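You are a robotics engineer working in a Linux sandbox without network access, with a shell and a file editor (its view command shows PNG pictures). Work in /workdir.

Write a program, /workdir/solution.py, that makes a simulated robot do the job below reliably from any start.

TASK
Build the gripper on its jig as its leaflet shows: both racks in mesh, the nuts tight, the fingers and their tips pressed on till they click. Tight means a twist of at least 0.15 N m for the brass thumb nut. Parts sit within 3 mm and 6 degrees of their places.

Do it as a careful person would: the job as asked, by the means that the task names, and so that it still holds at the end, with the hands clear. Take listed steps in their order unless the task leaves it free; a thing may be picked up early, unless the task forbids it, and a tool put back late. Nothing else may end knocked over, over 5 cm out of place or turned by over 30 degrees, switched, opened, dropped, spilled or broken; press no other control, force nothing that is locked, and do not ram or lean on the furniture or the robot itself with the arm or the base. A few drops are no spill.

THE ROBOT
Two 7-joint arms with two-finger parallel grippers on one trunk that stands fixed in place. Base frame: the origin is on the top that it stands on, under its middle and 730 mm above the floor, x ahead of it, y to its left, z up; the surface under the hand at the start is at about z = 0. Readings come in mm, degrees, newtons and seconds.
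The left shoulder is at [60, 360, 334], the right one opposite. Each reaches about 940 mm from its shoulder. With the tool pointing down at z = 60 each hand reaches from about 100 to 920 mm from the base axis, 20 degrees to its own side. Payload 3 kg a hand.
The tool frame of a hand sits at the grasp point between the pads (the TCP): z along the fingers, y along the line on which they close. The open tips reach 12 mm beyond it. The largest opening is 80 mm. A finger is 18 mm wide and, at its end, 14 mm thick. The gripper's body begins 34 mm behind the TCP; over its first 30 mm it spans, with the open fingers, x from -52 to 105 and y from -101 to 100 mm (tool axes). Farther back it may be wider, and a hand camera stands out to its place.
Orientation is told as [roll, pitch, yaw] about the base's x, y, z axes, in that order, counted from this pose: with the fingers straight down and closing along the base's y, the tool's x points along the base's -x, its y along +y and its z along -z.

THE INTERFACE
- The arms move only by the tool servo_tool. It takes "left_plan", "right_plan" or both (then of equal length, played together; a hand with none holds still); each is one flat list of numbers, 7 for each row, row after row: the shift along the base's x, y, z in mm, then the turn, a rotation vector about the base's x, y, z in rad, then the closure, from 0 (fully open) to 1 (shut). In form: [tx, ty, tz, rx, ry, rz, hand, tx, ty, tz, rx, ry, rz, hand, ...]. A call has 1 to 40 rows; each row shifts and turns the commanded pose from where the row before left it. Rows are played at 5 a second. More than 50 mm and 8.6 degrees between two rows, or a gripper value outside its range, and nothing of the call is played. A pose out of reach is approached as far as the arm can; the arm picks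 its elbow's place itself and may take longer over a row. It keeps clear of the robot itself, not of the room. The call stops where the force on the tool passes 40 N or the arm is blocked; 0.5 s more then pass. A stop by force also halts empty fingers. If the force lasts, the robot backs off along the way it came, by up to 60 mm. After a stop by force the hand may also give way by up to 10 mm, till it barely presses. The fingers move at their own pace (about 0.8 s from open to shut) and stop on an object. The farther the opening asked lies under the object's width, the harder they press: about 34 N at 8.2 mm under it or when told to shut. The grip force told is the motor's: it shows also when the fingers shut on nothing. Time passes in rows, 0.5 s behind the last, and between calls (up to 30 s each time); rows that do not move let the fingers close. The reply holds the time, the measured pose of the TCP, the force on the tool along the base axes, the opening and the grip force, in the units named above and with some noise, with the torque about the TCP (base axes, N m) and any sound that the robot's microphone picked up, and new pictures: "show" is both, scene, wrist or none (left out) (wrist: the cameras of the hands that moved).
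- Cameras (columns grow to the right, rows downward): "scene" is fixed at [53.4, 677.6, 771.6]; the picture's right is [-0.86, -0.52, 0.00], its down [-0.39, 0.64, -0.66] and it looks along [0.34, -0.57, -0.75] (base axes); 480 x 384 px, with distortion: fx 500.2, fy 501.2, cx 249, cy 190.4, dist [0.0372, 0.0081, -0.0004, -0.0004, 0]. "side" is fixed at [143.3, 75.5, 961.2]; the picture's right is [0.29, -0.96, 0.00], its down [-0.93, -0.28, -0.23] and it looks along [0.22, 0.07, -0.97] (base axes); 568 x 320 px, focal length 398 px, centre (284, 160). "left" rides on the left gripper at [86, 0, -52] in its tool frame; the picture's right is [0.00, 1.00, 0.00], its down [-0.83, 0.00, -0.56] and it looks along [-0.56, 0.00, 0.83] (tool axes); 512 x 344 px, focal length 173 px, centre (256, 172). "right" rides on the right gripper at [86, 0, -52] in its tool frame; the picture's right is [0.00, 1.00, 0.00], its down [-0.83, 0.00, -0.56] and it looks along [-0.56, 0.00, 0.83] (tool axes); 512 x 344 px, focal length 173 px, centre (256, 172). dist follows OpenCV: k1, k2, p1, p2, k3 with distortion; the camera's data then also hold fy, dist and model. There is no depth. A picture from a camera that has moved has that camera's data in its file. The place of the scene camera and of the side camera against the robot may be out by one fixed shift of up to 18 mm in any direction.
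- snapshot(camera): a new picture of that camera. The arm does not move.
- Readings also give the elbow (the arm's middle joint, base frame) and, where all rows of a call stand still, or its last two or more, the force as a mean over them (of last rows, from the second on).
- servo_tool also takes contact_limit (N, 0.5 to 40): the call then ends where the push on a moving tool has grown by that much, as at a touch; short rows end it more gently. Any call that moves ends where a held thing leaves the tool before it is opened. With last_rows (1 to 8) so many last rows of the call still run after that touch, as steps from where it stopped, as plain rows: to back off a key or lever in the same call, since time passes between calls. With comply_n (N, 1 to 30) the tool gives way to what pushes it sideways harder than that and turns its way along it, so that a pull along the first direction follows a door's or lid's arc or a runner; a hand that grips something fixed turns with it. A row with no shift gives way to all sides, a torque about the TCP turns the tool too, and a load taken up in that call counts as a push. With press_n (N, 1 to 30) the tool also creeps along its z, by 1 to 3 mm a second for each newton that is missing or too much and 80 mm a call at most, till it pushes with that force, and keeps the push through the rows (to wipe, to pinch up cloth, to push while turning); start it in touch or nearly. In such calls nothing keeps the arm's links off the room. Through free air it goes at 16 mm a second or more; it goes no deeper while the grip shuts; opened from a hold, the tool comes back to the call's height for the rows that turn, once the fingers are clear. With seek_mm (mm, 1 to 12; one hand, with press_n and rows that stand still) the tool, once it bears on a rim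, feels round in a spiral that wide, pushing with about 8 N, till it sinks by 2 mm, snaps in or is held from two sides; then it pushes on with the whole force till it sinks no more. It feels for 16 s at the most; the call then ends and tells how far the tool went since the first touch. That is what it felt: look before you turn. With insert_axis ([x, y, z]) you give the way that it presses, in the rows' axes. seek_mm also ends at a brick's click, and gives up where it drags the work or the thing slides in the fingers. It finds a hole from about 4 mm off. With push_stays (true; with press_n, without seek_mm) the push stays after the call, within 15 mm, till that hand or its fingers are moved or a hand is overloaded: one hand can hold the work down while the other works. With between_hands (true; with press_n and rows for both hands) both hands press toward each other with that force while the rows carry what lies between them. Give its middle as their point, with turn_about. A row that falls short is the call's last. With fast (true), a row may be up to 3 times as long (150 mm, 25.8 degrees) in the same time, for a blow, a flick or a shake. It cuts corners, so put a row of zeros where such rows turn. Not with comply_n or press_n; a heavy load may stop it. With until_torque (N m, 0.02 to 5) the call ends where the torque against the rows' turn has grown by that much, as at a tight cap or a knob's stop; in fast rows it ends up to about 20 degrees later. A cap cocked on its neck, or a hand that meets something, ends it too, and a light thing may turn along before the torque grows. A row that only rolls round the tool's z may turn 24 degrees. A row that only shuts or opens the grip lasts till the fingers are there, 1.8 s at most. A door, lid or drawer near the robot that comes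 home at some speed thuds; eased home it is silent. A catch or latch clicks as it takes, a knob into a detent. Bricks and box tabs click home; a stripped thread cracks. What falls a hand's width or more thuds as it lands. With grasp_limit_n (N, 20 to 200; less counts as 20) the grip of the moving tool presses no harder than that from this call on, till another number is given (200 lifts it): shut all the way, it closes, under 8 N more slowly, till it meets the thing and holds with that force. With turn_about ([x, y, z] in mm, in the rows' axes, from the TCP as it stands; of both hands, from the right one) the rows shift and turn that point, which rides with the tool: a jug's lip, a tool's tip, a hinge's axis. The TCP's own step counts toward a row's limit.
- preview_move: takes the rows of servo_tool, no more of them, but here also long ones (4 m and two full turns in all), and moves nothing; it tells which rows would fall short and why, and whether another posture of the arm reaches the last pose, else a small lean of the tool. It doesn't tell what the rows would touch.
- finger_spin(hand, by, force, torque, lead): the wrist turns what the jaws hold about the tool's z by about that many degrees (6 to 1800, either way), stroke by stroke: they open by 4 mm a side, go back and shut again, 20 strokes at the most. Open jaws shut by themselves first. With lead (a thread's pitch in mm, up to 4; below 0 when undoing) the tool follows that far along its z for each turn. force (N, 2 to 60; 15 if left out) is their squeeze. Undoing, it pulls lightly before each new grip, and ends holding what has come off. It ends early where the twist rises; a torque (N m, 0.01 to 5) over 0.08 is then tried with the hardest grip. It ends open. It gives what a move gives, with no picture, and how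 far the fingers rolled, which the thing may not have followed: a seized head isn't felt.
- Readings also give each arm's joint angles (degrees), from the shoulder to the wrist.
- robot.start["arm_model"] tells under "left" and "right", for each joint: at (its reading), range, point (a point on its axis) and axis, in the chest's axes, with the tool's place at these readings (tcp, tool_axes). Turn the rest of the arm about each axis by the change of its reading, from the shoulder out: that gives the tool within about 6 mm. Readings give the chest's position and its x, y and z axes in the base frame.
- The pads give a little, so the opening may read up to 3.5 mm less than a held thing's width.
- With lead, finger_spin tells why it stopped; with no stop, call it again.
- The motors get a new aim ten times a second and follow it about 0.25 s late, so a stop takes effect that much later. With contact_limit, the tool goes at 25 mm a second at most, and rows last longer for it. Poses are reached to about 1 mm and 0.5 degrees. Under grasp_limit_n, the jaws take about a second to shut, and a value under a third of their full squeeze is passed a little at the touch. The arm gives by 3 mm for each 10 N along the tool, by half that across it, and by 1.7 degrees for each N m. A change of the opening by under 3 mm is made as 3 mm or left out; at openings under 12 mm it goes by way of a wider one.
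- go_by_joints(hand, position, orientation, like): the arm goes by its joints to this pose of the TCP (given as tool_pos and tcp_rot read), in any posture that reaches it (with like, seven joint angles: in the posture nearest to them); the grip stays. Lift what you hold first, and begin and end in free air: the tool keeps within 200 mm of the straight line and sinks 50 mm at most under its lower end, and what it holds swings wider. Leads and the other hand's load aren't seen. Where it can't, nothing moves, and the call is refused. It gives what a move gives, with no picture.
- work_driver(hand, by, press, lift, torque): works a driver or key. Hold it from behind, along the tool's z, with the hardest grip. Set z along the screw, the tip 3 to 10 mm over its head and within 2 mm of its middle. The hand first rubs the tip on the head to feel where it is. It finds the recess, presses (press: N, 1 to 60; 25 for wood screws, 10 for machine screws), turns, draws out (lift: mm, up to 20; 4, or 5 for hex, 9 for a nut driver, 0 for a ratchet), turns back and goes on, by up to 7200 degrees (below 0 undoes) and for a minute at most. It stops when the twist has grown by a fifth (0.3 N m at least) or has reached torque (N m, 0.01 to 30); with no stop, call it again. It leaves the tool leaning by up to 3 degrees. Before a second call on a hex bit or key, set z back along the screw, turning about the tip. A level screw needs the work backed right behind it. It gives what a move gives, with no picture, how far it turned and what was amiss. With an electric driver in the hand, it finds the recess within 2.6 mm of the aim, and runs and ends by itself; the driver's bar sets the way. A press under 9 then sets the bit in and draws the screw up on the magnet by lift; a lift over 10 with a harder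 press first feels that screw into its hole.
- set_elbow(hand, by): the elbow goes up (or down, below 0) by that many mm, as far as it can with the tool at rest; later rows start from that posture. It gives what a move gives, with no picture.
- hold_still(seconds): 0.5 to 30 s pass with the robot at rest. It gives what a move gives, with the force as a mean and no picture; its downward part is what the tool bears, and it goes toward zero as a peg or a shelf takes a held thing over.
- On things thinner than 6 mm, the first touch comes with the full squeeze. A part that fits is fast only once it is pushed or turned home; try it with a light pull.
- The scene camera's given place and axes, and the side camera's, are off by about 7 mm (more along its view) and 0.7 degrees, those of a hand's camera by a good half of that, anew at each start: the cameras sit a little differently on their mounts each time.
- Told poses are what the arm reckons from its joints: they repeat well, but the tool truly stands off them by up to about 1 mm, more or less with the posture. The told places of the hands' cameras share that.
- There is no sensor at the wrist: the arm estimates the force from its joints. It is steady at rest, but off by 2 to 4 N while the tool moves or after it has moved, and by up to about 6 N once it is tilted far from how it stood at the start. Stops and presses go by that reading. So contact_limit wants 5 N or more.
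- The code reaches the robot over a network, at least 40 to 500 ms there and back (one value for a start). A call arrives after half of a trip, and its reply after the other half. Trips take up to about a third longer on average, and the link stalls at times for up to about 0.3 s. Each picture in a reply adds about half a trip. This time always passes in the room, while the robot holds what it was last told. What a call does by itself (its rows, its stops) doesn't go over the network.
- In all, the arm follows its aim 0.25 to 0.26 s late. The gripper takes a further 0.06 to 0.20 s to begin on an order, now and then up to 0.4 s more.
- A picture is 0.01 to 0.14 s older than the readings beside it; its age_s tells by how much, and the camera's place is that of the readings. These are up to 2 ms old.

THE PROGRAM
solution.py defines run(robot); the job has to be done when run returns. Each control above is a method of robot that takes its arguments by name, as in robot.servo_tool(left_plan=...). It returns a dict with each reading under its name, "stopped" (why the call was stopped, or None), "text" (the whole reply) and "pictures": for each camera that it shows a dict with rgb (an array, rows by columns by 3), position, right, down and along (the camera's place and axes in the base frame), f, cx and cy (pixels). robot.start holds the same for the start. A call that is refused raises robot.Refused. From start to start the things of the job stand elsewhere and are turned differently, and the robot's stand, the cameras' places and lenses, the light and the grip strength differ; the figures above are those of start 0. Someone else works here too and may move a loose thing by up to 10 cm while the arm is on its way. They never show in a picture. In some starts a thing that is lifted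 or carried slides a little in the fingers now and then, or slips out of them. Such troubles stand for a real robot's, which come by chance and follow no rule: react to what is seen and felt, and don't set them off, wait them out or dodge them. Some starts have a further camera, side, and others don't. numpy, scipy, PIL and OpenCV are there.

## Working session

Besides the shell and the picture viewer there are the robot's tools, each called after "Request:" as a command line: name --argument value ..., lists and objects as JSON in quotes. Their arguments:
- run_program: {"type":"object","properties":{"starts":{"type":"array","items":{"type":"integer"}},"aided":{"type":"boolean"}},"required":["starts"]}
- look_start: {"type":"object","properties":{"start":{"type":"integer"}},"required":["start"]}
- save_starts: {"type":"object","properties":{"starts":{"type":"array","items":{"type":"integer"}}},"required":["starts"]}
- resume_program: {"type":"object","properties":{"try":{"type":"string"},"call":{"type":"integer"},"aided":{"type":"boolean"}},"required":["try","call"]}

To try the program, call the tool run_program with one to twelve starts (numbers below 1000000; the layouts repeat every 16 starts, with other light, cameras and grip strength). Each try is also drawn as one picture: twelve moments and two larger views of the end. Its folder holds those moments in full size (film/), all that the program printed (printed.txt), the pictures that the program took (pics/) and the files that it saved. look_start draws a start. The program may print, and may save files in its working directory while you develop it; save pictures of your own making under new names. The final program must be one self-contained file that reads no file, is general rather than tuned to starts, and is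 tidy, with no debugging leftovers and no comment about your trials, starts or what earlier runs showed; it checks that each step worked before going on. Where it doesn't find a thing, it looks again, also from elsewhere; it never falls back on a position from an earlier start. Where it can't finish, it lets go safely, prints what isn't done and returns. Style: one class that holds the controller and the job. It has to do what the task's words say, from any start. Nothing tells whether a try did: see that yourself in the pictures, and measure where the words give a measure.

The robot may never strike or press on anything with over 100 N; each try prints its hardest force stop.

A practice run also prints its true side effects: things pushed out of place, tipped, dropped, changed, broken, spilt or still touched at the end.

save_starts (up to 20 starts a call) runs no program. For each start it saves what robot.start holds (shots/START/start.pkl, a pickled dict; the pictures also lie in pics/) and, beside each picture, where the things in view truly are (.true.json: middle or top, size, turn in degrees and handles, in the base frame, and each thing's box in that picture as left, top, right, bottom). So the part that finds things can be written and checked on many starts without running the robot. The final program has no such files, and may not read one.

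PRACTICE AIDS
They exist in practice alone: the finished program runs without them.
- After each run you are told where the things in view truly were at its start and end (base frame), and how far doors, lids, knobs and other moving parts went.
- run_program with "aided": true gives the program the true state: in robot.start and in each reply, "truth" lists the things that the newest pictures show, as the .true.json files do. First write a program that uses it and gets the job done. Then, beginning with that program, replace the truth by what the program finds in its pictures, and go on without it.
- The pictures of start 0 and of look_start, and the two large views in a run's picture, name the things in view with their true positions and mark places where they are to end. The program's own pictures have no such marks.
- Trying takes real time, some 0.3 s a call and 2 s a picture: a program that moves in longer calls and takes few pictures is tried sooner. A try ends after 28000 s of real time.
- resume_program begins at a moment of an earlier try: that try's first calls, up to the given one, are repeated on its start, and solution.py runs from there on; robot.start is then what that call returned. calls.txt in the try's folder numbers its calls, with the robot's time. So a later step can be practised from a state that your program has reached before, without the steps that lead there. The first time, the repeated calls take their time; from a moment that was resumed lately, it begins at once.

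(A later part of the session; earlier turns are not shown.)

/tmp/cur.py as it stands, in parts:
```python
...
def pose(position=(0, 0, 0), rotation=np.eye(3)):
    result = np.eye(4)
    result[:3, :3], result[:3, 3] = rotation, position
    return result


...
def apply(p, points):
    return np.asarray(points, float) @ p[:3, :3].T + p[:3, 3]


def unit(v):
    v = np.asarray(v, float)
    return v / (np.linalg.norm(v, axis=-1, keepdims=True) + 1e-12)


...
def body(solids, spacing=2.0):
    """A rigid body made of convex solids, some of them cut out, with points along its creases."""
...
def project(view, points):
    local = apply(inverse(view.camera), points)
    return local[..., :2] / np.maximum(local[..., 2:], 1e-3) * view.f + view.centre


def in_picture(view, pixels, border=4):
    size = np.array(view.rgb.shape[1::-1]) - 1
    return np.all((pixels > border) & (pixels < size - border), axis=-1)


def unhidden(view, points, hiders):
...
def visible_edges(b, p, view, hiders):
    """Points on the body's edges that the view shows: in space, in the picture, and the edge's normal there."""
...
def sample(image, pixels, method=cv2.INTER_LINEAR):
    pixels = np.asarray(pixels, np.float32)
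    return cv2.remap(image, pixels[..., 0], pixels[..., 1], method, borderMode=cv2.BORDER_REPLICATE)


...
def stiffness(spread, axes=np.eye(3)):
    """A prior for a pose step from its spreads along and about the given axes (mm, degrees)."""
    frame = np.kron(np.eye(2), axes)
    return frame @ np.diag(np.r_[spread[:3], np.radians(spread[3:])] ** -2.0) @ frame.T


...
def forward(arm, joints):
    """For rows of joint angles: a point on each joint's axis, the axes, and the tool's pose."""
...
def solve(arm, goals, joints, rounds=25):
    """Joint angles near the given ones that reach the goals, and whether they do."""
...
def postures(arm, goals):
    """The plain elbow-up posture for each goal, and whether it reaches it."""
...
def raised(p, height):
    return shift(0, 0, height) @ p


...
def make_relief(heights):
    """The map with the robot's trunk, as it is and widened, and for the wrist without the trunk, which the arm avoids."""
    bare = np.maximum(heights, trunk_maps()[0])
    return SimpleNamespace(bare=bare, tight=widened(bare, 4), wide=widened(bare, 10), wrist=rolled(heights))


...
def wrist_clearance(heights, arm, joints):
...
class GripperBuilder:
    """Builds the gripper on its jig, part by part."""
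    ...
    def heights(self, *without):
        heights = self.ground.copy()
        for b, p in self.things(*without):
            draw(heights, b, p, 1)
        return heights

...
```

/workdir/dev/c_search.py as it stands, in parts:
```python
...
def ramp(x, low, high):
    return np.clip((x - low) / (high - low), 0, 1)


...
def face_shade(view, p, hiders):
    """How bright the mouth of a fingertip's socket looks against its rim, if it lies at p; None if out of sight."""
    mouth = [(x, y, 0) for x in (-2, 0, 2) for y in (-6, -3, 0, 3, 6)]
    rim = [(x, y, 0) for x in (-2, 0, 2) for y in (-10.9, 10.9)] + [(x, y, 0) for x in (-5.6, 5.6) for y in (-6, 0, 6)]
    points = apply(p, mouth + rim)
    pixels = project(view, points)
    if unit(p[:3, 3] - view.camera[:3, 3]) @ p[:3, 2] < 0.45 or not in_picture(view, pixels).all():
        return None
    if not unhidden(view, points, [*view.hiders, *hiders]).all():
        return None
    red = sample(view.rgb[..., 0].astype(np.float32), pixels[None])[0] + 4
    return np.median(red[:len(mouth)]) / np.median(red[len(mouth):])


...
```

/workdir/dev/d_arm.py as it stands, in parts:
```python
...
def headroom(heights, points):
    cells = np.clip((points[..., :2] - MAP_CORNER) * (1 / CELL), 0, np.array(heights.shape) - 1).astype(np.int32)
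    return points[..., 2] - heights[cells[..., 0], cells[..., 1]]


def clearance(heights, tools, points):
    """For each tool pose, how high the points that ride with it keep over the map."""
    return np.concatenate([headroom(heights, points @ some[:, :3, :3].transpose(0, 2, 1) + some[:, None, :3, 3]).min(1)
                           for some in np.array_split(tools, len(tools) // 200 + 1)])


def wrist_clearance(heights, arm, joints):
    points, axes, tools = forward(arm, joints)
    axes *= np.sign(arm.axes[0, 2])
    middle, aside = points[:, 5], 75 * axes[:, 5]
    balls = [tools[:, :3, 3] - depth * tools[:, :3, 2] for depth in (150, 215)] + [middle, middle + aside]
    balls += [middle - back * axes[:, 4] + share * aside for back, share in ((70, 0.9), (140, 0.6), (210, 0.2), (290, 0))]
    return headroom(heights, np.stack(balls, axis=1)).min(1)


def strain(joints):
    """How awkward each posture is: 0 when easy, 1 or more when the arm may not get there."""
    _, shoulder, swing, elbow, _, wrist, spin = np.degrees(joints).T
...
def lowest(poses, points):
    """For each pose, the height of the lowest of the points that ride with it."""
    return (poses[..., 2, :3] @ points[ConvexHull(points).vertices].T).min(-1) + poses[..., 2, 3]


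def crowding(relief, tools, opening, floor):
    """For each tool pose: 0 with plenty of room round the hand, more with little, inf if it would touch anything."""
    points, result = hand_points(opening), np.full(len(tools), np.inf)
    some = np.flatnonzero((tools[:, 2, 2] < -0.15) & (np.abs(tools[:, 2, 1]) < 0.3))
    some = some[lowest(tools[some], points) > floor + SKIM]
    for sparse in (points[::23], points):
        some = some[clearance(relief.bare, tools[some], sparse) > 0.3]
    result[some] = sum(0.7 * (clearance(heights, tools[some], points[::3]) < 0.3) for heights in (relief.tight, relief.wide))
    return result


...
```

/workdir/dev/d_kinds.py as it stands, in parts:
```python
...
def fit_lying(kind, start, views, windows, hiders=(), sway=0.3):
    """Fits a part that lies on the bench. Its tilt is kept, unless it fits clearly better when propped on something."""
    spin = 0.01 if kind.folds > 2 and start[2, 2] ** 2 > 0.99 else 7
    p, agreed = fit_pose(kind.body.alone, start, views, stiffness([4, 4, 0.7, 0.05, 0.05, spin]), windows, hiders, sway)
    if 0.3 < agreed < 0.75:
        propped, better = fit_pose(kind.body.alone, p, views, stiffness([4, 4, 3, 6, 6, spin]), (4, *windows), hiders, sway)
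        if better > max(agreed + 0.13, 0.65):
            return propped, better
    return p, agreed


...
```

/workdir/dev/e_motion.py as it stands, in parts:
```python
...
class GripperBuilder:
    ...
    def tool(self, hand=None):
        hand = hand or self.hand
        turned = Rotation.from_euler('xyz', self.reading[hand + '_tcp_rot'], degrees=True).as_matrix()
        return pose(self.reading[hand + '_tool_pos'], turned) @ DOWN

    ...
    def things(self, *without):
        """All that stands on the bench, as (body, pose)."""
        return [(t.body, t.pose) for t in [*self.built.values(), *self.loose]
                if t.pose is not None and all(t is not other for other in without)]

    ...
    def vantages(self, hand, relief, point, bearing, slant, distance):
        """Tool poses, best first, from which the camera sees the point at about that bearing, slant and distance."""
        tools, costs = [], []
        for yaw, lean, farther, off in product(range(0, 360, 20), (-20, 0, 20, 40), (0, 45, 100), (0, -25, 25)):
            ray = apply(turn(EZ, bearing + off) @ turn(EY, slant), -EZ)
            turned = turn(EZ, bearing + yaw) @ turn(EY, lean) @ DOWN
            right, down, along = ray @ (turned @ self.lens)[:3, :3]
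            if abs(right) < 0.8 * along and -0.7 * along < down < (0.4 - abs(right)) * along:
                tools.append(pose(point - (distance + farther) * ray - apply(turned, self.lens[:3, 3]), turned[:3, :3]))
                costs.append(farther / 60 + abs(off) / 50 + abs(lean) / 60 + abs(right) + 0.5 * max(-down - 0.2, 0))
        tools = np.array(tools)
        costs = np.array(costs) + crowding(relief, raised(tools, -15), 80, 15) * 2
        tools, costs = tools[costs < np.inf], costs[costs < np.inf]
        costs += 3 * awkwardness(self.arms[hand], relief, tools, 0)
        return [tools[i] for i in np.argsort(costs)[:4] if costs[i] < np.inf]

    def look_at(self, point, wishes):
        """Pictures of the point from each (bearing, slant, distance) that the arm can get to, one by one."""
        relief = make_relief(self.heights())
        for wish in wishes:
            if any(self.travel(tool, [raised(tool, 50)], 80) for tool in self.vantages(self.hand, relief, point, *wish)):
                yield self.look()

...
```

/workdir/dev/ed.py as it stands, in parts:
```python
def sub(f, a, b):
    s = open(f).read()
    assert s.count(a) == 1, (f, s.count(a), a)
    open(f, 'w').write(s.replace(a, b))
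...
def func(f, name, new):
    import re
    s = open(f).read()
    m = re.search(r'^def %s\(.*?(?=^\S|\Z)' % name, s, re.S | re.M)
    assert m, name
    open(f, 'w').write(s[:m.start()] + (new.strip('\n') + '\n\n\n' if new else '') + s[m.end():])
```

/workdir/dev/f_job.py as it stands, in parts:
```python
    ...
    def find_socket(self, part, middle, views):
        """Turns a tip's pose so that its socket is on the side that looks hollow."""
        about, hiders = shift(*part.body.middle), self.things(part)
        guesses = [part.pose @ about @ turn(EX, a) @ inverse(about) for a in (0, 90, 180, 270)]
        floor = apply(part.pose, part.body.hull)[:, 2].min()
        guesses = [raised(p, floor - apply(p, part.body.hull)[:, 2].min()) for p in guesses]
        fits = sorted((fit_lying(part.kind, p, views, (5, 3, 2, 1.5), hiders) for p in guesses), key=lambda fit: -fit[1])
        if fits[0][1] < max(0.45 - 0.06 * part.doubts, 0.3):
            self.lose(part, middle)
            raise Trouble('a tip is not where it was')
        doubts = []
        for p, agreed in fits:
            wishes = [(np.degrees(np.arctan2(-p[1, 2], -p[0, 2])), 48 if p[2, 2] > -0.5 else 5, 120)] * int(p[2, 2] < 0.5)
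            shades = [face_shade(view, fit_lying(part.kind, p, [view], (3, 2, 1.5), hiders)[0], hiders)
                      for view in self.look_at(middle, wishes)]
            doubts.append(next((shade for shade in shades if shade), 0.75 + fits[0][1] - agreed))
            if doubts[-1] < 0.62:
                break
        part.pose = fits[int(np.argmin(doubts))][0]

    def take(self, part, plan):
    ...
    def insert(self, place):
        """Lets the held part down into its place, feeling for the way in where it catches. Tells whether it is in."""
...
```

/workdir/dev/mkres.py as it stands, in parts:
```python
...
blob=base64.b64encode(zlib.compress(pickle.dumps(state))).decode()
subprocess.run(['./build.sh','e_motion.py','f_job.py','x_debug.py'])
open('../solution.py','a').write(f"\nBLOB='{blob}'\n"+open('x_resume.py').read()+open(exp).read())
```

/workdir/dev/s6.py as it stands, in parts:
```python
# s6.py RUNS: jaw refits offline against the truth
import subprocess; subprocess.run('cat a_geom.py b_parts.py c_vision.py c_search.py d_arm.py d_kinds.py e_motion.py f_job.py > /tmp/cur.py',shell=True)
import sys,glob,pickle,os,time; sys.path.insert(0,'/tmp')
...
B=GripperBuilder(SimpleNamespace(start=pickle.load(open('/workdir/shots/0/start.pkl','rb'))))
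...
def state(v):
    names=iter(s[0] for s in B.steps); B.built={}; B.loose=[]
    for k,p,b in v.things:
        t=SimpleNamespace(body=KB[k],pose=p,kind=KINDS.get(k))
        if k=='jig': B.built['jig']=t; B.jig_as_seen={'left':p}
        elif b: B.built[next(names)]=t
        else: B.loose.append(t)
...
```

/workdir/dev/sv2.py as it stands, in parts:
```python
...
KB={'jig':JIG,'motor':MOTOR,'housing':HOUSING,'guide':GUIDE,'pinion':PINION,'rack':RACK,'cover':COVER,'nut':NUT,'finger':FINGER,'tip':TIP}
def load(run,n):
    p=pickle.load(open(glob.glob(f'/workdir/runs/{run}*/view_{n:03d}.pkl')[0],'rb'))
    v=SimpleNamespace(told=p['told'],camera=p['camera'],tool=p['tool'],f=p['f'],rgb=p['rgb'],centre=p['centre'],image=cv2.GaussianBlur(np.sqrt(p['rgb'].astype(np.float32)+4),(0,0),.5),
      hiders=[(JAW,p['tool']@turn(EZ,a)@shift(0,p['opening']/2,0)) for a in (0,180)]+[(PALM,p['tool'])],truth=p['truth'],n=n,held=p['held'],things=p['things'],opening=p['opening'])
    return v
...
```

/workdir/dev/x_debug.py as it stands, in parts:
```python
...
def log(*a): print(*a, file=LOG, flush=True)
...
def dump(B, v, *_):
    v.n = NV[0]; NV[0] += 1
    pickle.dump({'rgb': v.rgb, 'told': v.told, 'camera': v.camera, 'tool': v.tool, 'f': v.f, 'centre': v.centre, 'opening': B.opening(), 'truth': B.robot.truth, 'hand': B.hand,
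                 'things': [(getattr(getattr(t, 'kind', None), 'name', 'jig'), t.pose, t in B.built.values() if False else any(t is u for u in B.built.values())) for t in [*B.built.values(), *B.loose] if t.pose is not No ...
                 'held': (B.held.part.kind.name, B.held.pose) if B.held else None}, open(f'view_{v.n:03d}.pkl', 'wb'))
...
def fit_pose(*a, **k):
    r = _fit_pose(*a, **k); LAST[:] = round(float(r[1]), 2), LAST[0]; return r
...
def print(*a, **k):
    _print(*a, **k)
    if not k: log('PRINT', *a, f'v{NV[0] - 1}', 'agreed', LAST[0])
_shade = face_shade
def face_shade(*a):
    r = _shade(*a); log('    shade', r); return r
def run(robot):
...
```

View /workdir/v/a.png

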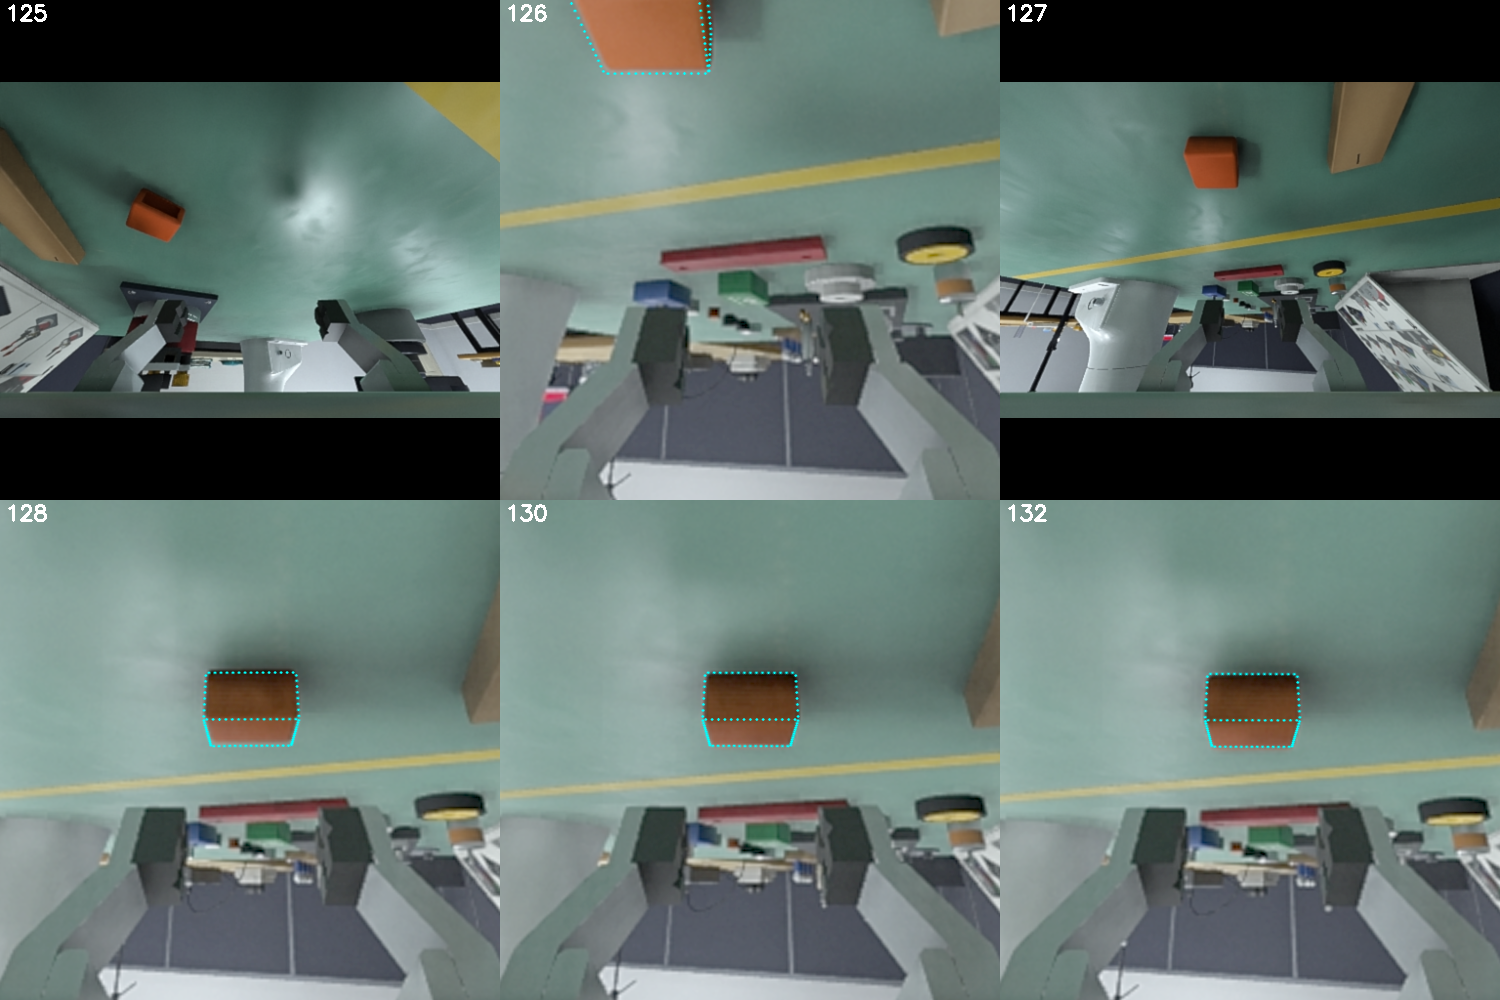

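```bash
cd /workdir; grep -l "leant" runs/*/log.txt; grep -h "leant" runs/*/log.txt | cut -c1-120 | head -20; cat > solution.py <<'E'
import numpy as np, cv2, pickle
def run(robot):
    s = robot.start
    for k in ('left_tool_pos','left_tcp_rot','left_joint angles','left_elbow','left_ft_force','right_tool_pos'): print(k, s[k])
    for c in ('scene','left','side'):
        try: robot.snapshot(camera=c)
        except Exception as e: print(e)
E
```

```text
runs/028_start59/log.txt
   #1045 z 58.5 F [0.4, 1.6, -1.5] w 33.9 | the left wrist leant on something, up to 79 N hardest press of base, trunk o
   #1057 z 47.5 F [0.7, 0.7, -0.6] w 33.9 | the left wrist leant on something, up to 9 N hardest press of base, trunk or
   #1058 z 46.3 F [1.1, 0.7, -0.8] w 33.9 | the left wrist leant on something, up to 8 N hardest press of base, trunk or
   #1059 z 46.5 F [0.6, 1.3, -0.6] w 33.9 | the left wrist leant on something, up to 33 N hardest press of base, trunk o
   #1071 z 46.4 F [0.9, 0.6, -0.6] w 33.9 | the left wrist leant on something, up to 12 N hardest press of base, trunk o
   #1081 z 47.5 F [-0.3, 0.5, 0.6] w 33.9 | the left wrist leant on something, up to 28 N hardest press of base, trunk o
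```

Request:
resume_program --try "028_start59" --call 1059

```text
start 59: the program ran to its end; ended at 1506 s after 3 calls; force stops 0; side effects: gr tip0 is still touched; picture: runs/033_start59/film.png
truly, at the start (base frame, mm): gear motor middle [240.0, 85.0, 32.0], turned -13.0 degrees; motor housing middle [445.0, 362.0, 18.0], turned 97.0 degrees; rack guide middle [333.0, 239.0, 7.0], turned -113.0 degrees; brass pinion middle [441.0, 87.0, 12.0], turned -172.0 degrees; slotted cover middle [432.0, -95.0, 15.0], turned -90.0 degrees; toothed rack middle [167.0, 226.0, 16.0], turned 165.0 degrees; toothed rack middle [148.0, -119.0, 16.0], turned 114.0 degrees; brass thumb nut middle [192.0, 59.0, 8.0], turned 123.0 degrees; gripper finger middle [63.0, -97.0, 6.0], turned -121.0 degrees; rubber fingertip middle [310.0, -36.0, 8.0], turned -38.0 degrees; brass thumb nut middle [231.0, 148.0, 8.0], turned 39.0 degrees; gripper finger middle [89.0, 132.0, 6.0], turned -56.0 degrees; rubber fingertip middle [361.0, -123.0, 8.0], turned -108.0 degrees; idler wheel middle [437.0, -330.0, 6.0], turned -90.0 degrees; can motor middle [457.0, -410.0, 20.0], turned -90.0 degrees; drum wheel middle [372.0, -400.0, 11.0], turned -90.0 degrees
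truly, at the end (base frame, mm): motor housing middle [347.0, 75.0, 44.0], turned 90.0 degrees; rack guide middle [347.0, 74.0, 68.0], turned -90.0 degrees; slotted cover middle [346.0, 74.0, 78.0], turned 90.0 degrees; toothed rack middle [360.0, 58.0, 81.0], turned 90.0 degrees; brass thumb nut middle [314.0, 75.0, 89.0], turned -112.0 degrees; gripper finger middle [342.0, 109.0, 116.0], turned -90.0 degrees; rubber fingertip middle [342.0, 41.0, 141.0], turned -90.0 degrees; brass thumb nut middle [380.0, 75.0, 89.0], turned 147.0 degrees; gripper finger middle [350.0, 37.0, 115.0], turned 90.0 degrees; rubber fingertip middle [361.0, -123.0, 8.0], turned -108.0 degrees; motor bridge middle [317.0, -315.0, 5.0], turned -90.0 degrees; idler wheel middle [437.0, -330.0, 6.0], turned -90.0 degrees; drum wheel middle [372.0, -400.0, 11.0], turned -90.0 degrees; battery pack middle [292.0, -395.0, 10.0], turned -90.0 degrees; gripper leaflet middle [589.0, 85.0, 133.0], turned -89.0 degrees; can motor middle [457.0, -410.0, 20.0], turned -90.0 degrees
left_tool_pos [361.4, -121.9, 46.7]
left_tcp_rot [0.2, -29.9, -107.3]
left_joint angles [8.0, 43.8, 42.3, 131.7, -7.3, 1.1, -61.7]
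left_elbow [312.9, 269.0, 520.0]
left_ft_force [0.6, 1.3, -0.6]
right_tool_pos [349.3, -521.3, 369.8]
```

```bash
cd /workdir/dev; ls ../runs/033_start59/pics; cat > w5.py <<'E'
from s6 import *
import json,cv2
from lab import grid
st=pickle.load(open('/workdir/shots/%d/start.pkl'%(59%16),'rb')); B2=GripperBuilder(SimpleNamespace(start=st)); arm=B2.arms['left']
J=np.radians([[8.0, 43.8, 42.3, 131.7, -7.3, 1.1, -61.7]])
P,A,T=forward(arm,J); print(P[0],A[0].round(2).tolist(),T[0][:3,3])
j,ok=postures(arm,T); print(np.degrees(j),ok, forward(arm,j)[0][0])
v=load('028_start59',132); state(v); B.ground[:]=0; rel=make_relief(B.heights())
print(wrist_clearance(rel.wrist,arm,J),wrist_clearance(rel.wrist,arm,j), wrist_clearance(rel.wrist,arm,solve(arm,raised(T,-30),j)[0]))
ims=[]
for f in sorted(glob.glob('../runs/033_start59/pics/*s[ci]*.png')):
    im=cv2.imread(f); c=json.load(open(f[:-4]+'.json')); im=cv2.resize(im,None,fx=3,fy=3,interpolation=cv2.INTER_CUBIC)
    R=np.array([c['right'],c['down'],c['along']]); F=c.get('f',c.get('fx'))
    def pr(p): l=R@(p-c['position']); return (l[:2]/l[2]*F+[c['cx'],c['cy']])*3,F/l[2]*3
    axes=A*np.sign(arm.axes[0,2]); middle,aside=P[:,5],75*axes[:,5]
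    balls=[T[:,:3,3]-d*T[:,:3,2] for d in (150,215)]+[middle,middle+aside]+[middle-b*axes[:,4]+s*aside for b,s in ((70,.9),(140,.6),(210,.2),(290,0))]
    for b in balls: u,k=pr(b[0]); cv2.circle(im,tuple(map(int,u)),int(62*k),(0,0,255),1); print(b[0])
    u,_=pr(np.array([342,41,152.])); cv2.circle(im,tuple(map(int,u)),5,(0,255,255),-1)
    ims.append(im)
cv2.imwrite('../v/a.png',ims[0])
if len(ims)>1: cv2.imwrite('../v/b.png',ims[1])
E
python w5.py
```

```text
1123_scene.json
1123_scene.png
1124_left.json
1124_left.png
1125_side.json
1125_side.png
[[ 60.1 360.  334. ]
 [ 60.1 360.  334. ]
 [276.7 329.6 562.1]
 [312.6 268.4 519.9]
 [328.3  34.  205.1]
 [328.3  34.  205.1]
 [376.  -74.5 133.3]] [[0.0, 0.0, -1.0], [0.14, 0.99, 0.0], [-0.69, 0.1, -0.72], [0.58, 0.66, -0.47], [0.13, 0.49, 0.86], [0.68, 0.59, -0.44], [0.14, 0.48, 0.87]] [ 361.4 -122.1   46.6]
[[  46.5   31.6   12.2  124.3   73.    17.2 -120.9]] [ True] [[ 60.1 360.  334. ]
 [ 60.1 360.  334. ]
 [174.1 239.8 603.2]
 [208.6 177.9 560.9]
 [307.7 -38.4 248.4]
 [307.7 -38.4 248.4]
 [376.  -74.4 133.3]]
[-5.8] [83.4] [53.4]
[383.2 -50.6 176.7]
[392.6 -19.7 233. ]
[328.3  34.  205.1]
[277.2 -10.  237.9]
[291.5  28.6 295. ]
[316.   76.1 345.5]
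[345.7 127.9 392.8]
[366.4 175.8 455.2]
[383.2 -50.6 176.7]
[392.6 -19.7 233. ]
[328.3  34.  205.1]
[277.2 -10.  237.9]
[291.5  28.6 295. ]
[316.   76.1 345.5]
[345.7 127.9 392.8]
[366.4 175.8 455.2]
```

View /workdir/v/a.png

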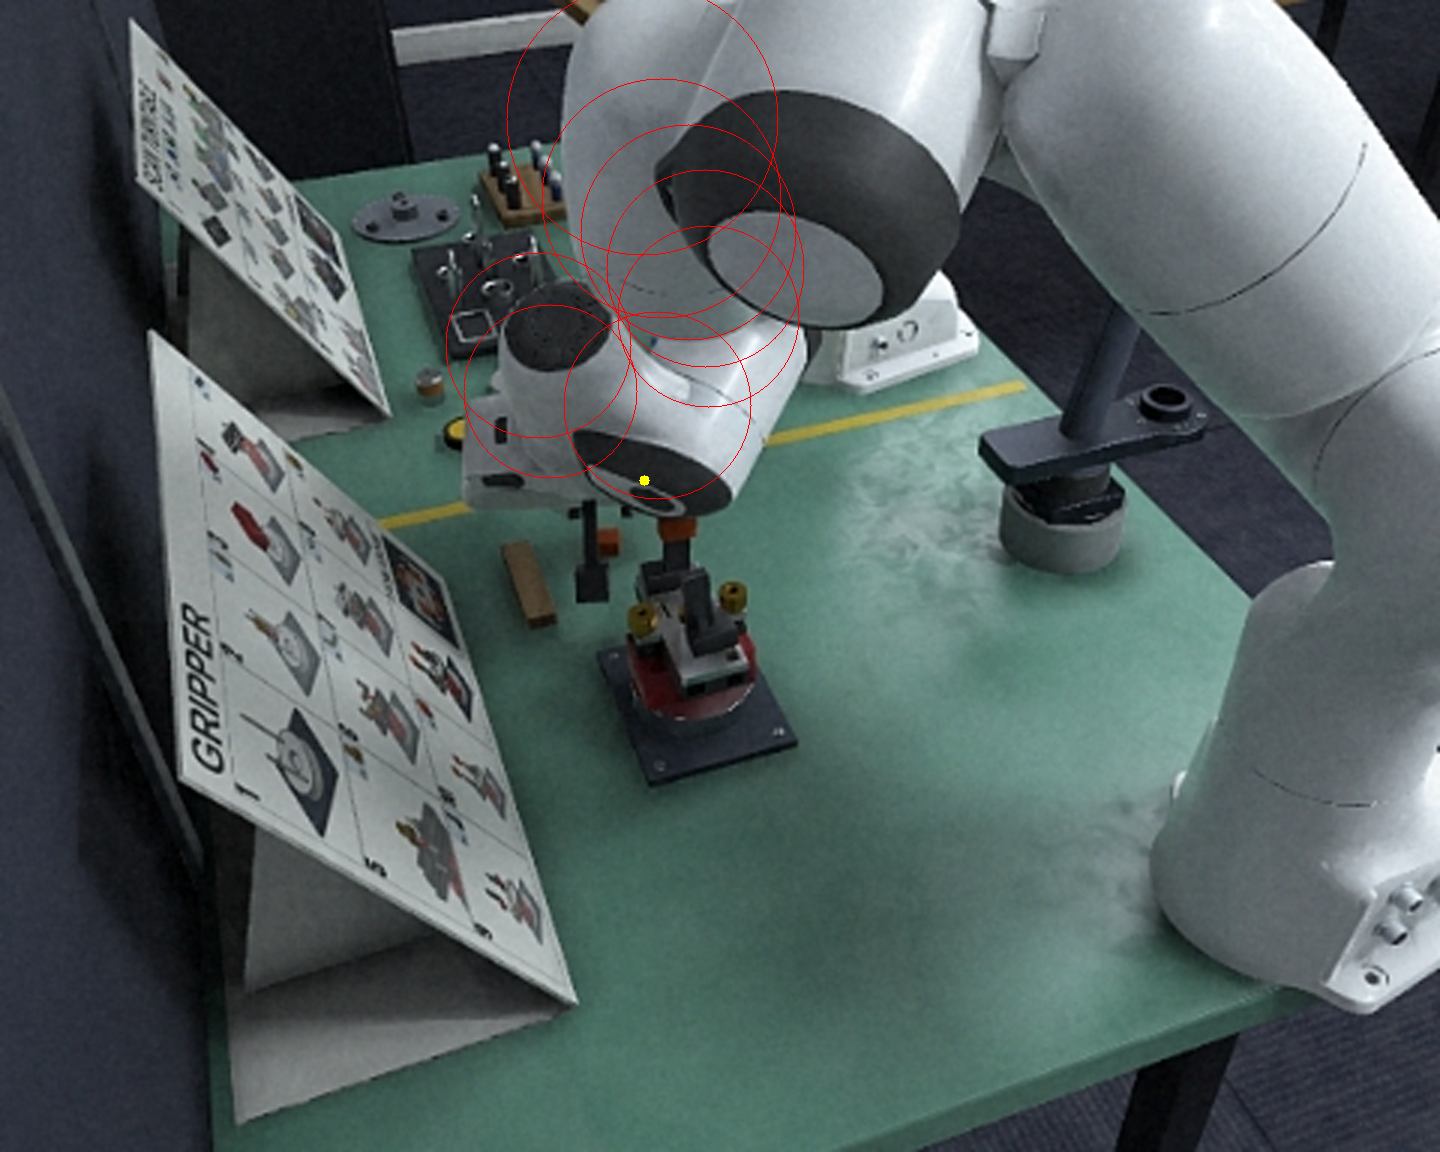

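```bash
cd /workdir/dev; mkdir -p old4; cp [a-f]_*.py x_debug.py old4/; cat > /tmp/e1.py <<'E'
import sys; sys.path.insert(0,'/workdir/dev')
from ed import *
func('d_arm.py','wrist_clearance','''def wrist_clearance(heights, arm, joints):
    """For each posture, how high wrist and forearm keep over the map. A nearly straight wrist may swing far round the tool."""
    points, axes, tools = forward(arm, joints)
    axes *= np.sign(arm.axes[0, 2])
    tip, along, middle, aside = tools[:, :3, 3], tools[:, :3, 2], points[:, 5], 75 * axes[:, 5]
    balls = [tip - depth * along for depth in (150, 215)] + [middle, middle + aside]
    balls += [middle - back * axes[:, 4] + share * aside for back, share in ((70, 0.9), (140, 0.6), (210, 0.2), (290, 0))]
    swing = along * np.radians(110) * ramp(np.degrees(np.abs(joints[:, 5:6])), 45, 10)
    balls += [tip + Rotation.from_rotvec(share * swing).apply(middle - tip) for share in (-1, -0.5, 0.5, 1)]
    return headroom(heights, np.stack(balls, axis=1)).min(1)
''')
sub('d_arm.py','''    for sparse in (points[::23], points):
        some = some[clearance(relief.bare, tools[some], sparse) > 0.3]
''','''    for heights, sparse in ((relief.bare, points[::23]), (relief.bare, points[points[:, 2] > -45]), (relief.tight, points[points[:, 2] < -40])):
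        some = some[clearance(heights, tools[some], sparse) > 0.3]
''')
sub('e_motion.py','''        costs = np.array(costs) + crowding(relief, raised(tools, -15), 80, 15) * 2
''','''        roomy = SimpleNamespace(bare=relief.tight, tight=relief.wide, wide=relief.wide)
        costs = np.array(costs) + crowding(roomy, raised(tools, -15), 80, 15)
''')
func('c_search.py','face_shade','''def hollowness(view, p, hiders):
    """How much of a dark patch within a rim shows where a tip at p has its socket; None if that is out of sight."""
    x, y = np.mgrid[-11:11.1:0.5, -16:16.1:0.5]
    points, face = apply(p, np.dstack([x, y, 0 * x])), (np.abs(x) < 6) & (np.abs(y) < 11)
    pixels = project(view, points)
    if unit(p[:3, 3] - view.camera[:3, 3]) @ p[:3, 2] > -0.45 or not in_picture(view, pixels).all():
        return None
    if not unhidden(view, points[face][::7], [*view.hiders, *hiders]).all():
        return None
    orange = sample(view.rgb.astype(np.float32), pixels, cv2.INTER_CUBIC) @ [1, -1, 0]
    orange = cv2.GaussianBlur(np.maximum(orange, 0), (0, 0), 0.7) + 4
    rim = np.min([np.rot90(np.maximum.accumulate(np.rot90(orange, k)), -k) for k in range(4)], axis=0)
    return np.mean(1 - orange[face] / rim[face])
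'''.replace('@ p[:3, 2] > -0.45','@ p[:3, 2] < 0.45'))
sub('f_job.py','''        doubts = []
        for p, agreed in fits:
            wishes = [(np.degrees(np.arctan2(-p[1, 2], -p[0, 2])), 48 if p[2, 2] > -0.5 else 5, 120)] * int(p[2, 2] < 0.5)
            shades = [face_shade(view, fit_lying(part.kind, p, [view], (3, 2, 1.5), hiders)[0], hiders)
                      for view in self.look_at(middle, wishes)]
            doubts.append(next((shade for shade in shades if shade), 0.75 + fits[0][1] - agreed))
            if doubts[-1] < 0.62:
                break
        part.pose = fits[int(np.argmin(doubts))][0]
''','''        merits = []
        for p, agreed in fits:
            wishes = [(np.degrees(np.arctan2(-p[1, 2], -p[0, 2])), 48 if p[2, 2] > -0.5 else 5, 120)] * int(p[2, 2] < 0.5)
            seen = [hollowness(view, fit_lying(part.kind, p, [view], (3, 2, 1.5), hiders)[0], hiders)
                    for view in self.look_at(middle, wishes)]
            merits.append(next((one for one in seen if one is not None), 0.003) + 0.003 * agreed)
            if merits[-1] > 0.015:
                break
        part.pose = fits[int(np.argmax(merits))][0]
''')
sub('d_kinds.py','''        if better > max(agreed + 0.13, 0.65):
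''','''        if better > max(agreed + 0.13, 0.65) and lowest(propped, kind.body.hull) > -3.5:
''')
sub('x_debug.py','''_shade = face_shade
def face_shade(*a):
    r = _shade(*a); log('    shade', r); return r''','''_shade = hollowness
def hollowness(*a):
    r = _shade(*a); log('    shade', r); return r''')
E
python /tmp/e1.py; cat > w6.py <<'E'
from s6 import *
R=pickle.load(open('/tmp/tips2.pkl','rb'))
lab=np.array([abs(r['a']-180)<20 for r in R]); lab[[i for i,r in enumerate(R) if round(r['a'])==1 and abs((r['shade'] or 0)-.49)<.01]]=True
np.set_printoptions(precision=4)
h=[]
for r in R:
    v=load(r['run'],r['n']); x=hollowness(v,r['p'],[(KB[k],p) for k,p,b in v.things if np.linalg.norm(p[:3,3]-r['p'][:3,3])>25 or k!='tip']); h.append(np.nan if x is None else x)
h=np.array(h); ok=~np.isnan(h); print(ok.mean(),np.sort(h[lab&ok]),np.sort(h[~lab&ok])[-10:])
E
python w6.py
cat > w7.py <<'E'
# built parts' visible share and agreement in the confirm views
from s6 import *
import re,collections
S=collections.defaultdict(list)
for d in sorted(glob.glob('/workdir/runs/02[1-8]*')):
    run=os.path.basename(d)
    if not os.path.exists(d+'/log.txt'): continue
    for n in re.findall(r'confirm True v(\d+)',open(d+'/log.txt').read()):
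        try: v=load(run,int(n)); state(v)
        except Exception: continue
        for name,part in list(B.built.items())[1:]:
            hid=B.things(part); shown=len(visible_edges(part.body,part.pose,v,hid+[(part.body,part.pose)])[0])
            if shown<8: continue
            ag=fit_pose(part.body.alone,part.pose,[v],stiffness(part.kind.play,part.pose[:3,:3]),(3,2,1.5),hid,.3)[1]
            S[part.kind.name].append((round(ag,2),shown,round(shown/len(part.body.points),2),run[-2:],int(n),len(B.built)))
pickle.dump(dict(S),open('/tmp/built.pkl','wb'))
for k,l in S.items():
    big=[x for x in l if x[2]>0.2]; print(k,len(l),len(big),'median',np.median([x[0] for x in big] or [0]),[ (float(a),*b) for a,*b in sorted(big)[:7]])
E
time python w7.py
```

```text
0.9403669724770642 [0.0005 0.004  0.006  0.0071 0.0076 0.0082 0.0154 0.0158 0.0167 0.0266 0.0274 0.0304 0.0306 0.031  0.0312 0.0358 0.0399 0.0434 0.048  0.0512 0.0514 0.0527 0.0539 0.0553 0.0565 0.057  0.0629 0.0654
 0.0706 0.072  0.0747 0.0808 0.0812 0.0962 0.1008 0.1023 0.1124 0.1479 0.1492 0.1585 0.1595 0.2098] [0.0007 0.0008 0.0009 0.0014 0.0017 0.0017 0.0019 0.0025 0.0027 0.0044]
housing 53 16 median 0.74 [(0.41999998688697815, 79, 0.22, '57', 118, 10), (0.6100000143051147, 93, 0.26, '58', 58, 7), (0.6499999761581421, 90, 0.26, '56', 80, 10), (0.6600000262260437, 75, 0.21, '60', 79, 9), (0.6800000071525574, 100, 0.28, '60', 67, 7), (0.699999988079071, 96, 0.27, '60', 44, 5), (0.7200000286102295, 99, 0.28, '59', 65, 7)]
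guide 48 20 median 0.775 [(0.6100000143051147, 406, 0.55, '60', 44, 5), (0.6600000262260437, 441, 0.59, '60', 37, 4), (0.6700000166893005, 439, 0.59, '60', 53, 6), (0.7099999785423279, 282, 0.38, '56', 54, 6), (0.75, 402, 0.54, '59', 53, 5), (0.75, 413, 0.56, '56', 60, 7), (0.7699999809265137, 339, 0.46, '59', 65, 7)]
rack 64 30 median 0.675 [(0.38999998569488525, 156, 0.39, '56', 72, 9), (0.41999998688697815, 192, 0.48, '60', 53, 6), (0.47999998927116394, 173, 0.44, '57', 88, 6), (0.5600000023841858, 116, 0.29, '57', 100, 8), (0.5899999737739563, 134, 0.34, '57', 100, 8), (0.5899999737739563, 168, 0.42, '58', 58, 7), (0.6000000238418579, 109, 0.28, '60', 79, 9)]
cover 28 27 median 0.77 [(0.3700000047683716, 213, 0.42, '57', 100, 8), (0.5299999713897705, 158, 0.31, '60', 107, 12), (0.5799999833106995, 147, 0.29, '57', 139, 11), (0.6100000143051147, 106, 0.21, '60', 101, 11), (0.6600000262260437, 116, 0.23, '59', 93, 11), (0.7099999785423279, 150, 0.3, '60', 122, 13), (0.7200000286102295, 152, 0.3, '56', 126, 14)]
nut 42 39 median 0.75 [(0.1899999976158142, 86, 0.54, '56', 80, 10), (0.20999999344348907, 87, 0.54, '60', 79, 9), (0.23999999463558197, 86, 0.54, '57', 111, 9), (0.23999999463558197, 86, 0.54, '59', 83, 10), (0.25999999046325684, 87, 0.54, '57', 118, 10), (0.27000001072883606, 86, 0.54, '60', 85, 10), (0.28999999165534973, 88, 0.55, '59', 77, 9)]
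finger 27 18 median 0.755 [(0.5299999713897705, 153, 0.45, '60', 101, 11), (0.5899999737739563, 90, 0.26, '60', 107, 12), (0.5899999737739563, 152, 0.45, '59', 93, 11), (0.6299999952316284, 140, 0.41, '57', 139, 11), (0.6600000262260437, 89, 0.26, '56', 126, 14), (0.6800000071525574, 140, 0.41, '60', 107, 12), (0.7099999785423279, 131, 0.39, '56', 96, 12)]
tip 12 11 median 0.58 [(0.3400000035762787, 83, 0.33, '54', 9, 14), (0.38999998569488525, 61, 0.25, '56', 126, 14), (0.47999998927116394, 61, 0.25, '57', 158, 13), (0.5, 61, 0.25, '56', 113, 13), (0.550000011920929, 61, 0.25, '57', 169, 14), (0.5799999833106995, 61, 0.25, '60', 122, 13), (0.6000000238418579, 108, 0.44, '56', 126, 14)]
motor 16 11 median 0.62 [(0.550000011920929, 51, 0.35, '59', 40, 3), (0.5600000023841858, 52, 0.36, '56', 25, 3), (0.5600000023841858, 52, 0.36, '58', 33, 3), (0.5600000023841858, 120, 0.83, '60', 25, 2), (0.5799999833106995, 117, 0.81, '57', 25, 2), (0.6200000047683716, 52, 0.36, '60', 31, 3), (0.6499999761581421, 119, 0.83, '58', 27, 2)]
pinion 35 35 median 0.64 [(0.20999999344348907, 68, 0.85, '58', 58, 7), (0.30000001192092896, 72, 0.9, '58', 52, 6), (0.3799999952316284, 72, 0.9, '60', 53, 6), (0.4399999976158142, 33, 0.41, '56', 126, 14), (0.47999998927116394, 38, 0.47, '60', 107, 12), (0.5099999904632568, 72, 0.9, '60', 44, 5), (0.5199999809265137, 23, 0.29, '56', 113, 13)]
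real	0m10.329s
user	0m10.773s
sys	0m0.134s
```

```bash
cd /workdir/dev; grep -n -A22 'def refit_held' f_job.py | tail -14; python sv2.py 028_start55 29:60:20 30:60:30 31:60:30 32:0 33:0 34:0; for r in 021_start47 021_start49; do grep -B4 -A3 'has slid' ../runs/$r/log.txt | cut -c1-170; done
```

```text
215-        slides = [shift(*far * down) for down in downs[downs @ ray < 0.9] for far in range(4, 22)]
216-        slide = max(slides, key=lambda p: agreement([edge_equations(group, p, riding, 1.5)]), default=np.eye(4))
217-        (change, agreed), (slide, better) = (fit_pose(group, p, [riding], pull, (3, 2, 1.5, 1.5), sway=0.02)
218-                                             for p in (np.eye(4), slide))
219-        slid = better > max(agreed + 0.08, 0.35)
220-        held.pose = (slide if slid else change) @ held.pose
221-        firm = better > 0.6 and apply(held.pose, held.part.body.hull)[:, 2].min() < 3
222-        if not firm if slid else agreed < 0.3:
223-            raise Trouble('the %s has slid in the fingers' % held.part.kind.name)
224-
225-    def release(self):
226-        """Lets go of the held part where it is, and lifts the hand off it."""
227-        held, self.held = self.held, None
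228-        held.part.pose = self.tool() @ held.pose
  confirm v25 [-0.4  0.1 -0.  -0.  -0.   0. ] 0.8 est-true [ 0.4  0.3 -1.2] yaw 90.2/28.0 tilt 0.2/0
DONE motor #100 t=171.2 cpu=35
  refit housing v27 [-0.4 -1.8  0.4 -0.   0.   0.1] 0.88 est-true [-0.2 -0.3 -0.9] yaw 135.4/135.0 tilt 0.0/0
  take True 0 lean 0.0 w 47.5 spot [] #117
PRINT Trying again: the housing has slid in the fingers. v29 agreed 0.63
   #127 z 49.5 F [0.9, 0.1, 0.2] w 11.0 | stopped in row 7: the held thing left the tool
PRINT Trying again: the housing slipped out of the fingers. v29 agreed 0.63
find_again missing [] v37 #154
--
  take True 1 lean 30.0 w 23.8 spot [] #916
  held v124 [ 0.1 -0.3  0.1  0.1  0.  -0.1] 0.43 0.41 est-true [-0.2 -0.5 -1. ] yaw -90.2/-90.0 tilt 3.1/3
  assembly [-0.1  0.9  0.7  0.3 -0.4 -0.1] seat [-0.2  0.2 -0.   1.1 -1.9  0.3] 0.37
    sink (22, 3) False at [-0.8  0.7 22.1 -0.1 -0.1 -0.1]
PRINT Trying again: the tip has slid in the fingers. v125 agreed 0.59
  set_down [253. 254.  64.] #934
  refit tip v127 [-0.3 -1.3  0.1  0.   0.  -1.1] 0.75 est-true [-0.1 -0.1 -0.4] yaw -72.6/-120.0 tilt 90.0/90
  take True 1 lean 30.0 w 23.8 spot [] #949
--
  take True 1 lean 30.0 w 23.8 spot [] #1300
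  held v177 [ 0.2  0.1  0.2 -0.   0.   0. ] 0.48 0.35 est-true [0.2 0.4 1.8] yaw 91.1/-89.0 tilt 8.7/8
  assembly [-0.2  1.7 -0.1  0.2 -0.3 -0.2] seat [-0.1 -3.3 -0.1 -0.2 -0.   0.1] 0.36
    sink (22, 3) False at [-1.  -0.4 22.3  0.  -0.1  0.2]
PRINT Trying again: the tip has slid in the fingers. v178 agreed 0.62
  set_down [255. 263.  49.] #1320
  refit tip v180 [ 0.5  1.9 -0.2 -0.   0.  -0.3] 0.76 est-true [-0.8 -0.8 -0.7] yaw -168.8/-120.0 tilt 90.0/90
  take True 1 lean 30.0 w 23.8 spot [] #1335
  take True 0 lean 35.0 w 17.2 spot [array([280., -17.])] #853
  set_down [295. -33.  66.] #860
  refit finger v112 [-0.9 -0.8 -0.8 -0.   0.  -0.4] 0.89 est-true [-0.1  0.7 -0.8] yaw 89.6/-90.0 tilt 0.0/0
  take True 0 lean 8.0 w 18.0 spot [] #871
PRINT Trying again: the finger has slid in the fingers. v114 agreed 0.5
  set_down [296. -22.  72.] #885
  refit finger v116 [-0.1 -1.4 -0.8 -0.   0.  -0.3] 0.88 est-true [ 0.3  0.  -0.8] yaw 89.7/-90.0 tilt 0.0/0
  take True 0 lean 7.0 w 18.0 spot [] #900
```

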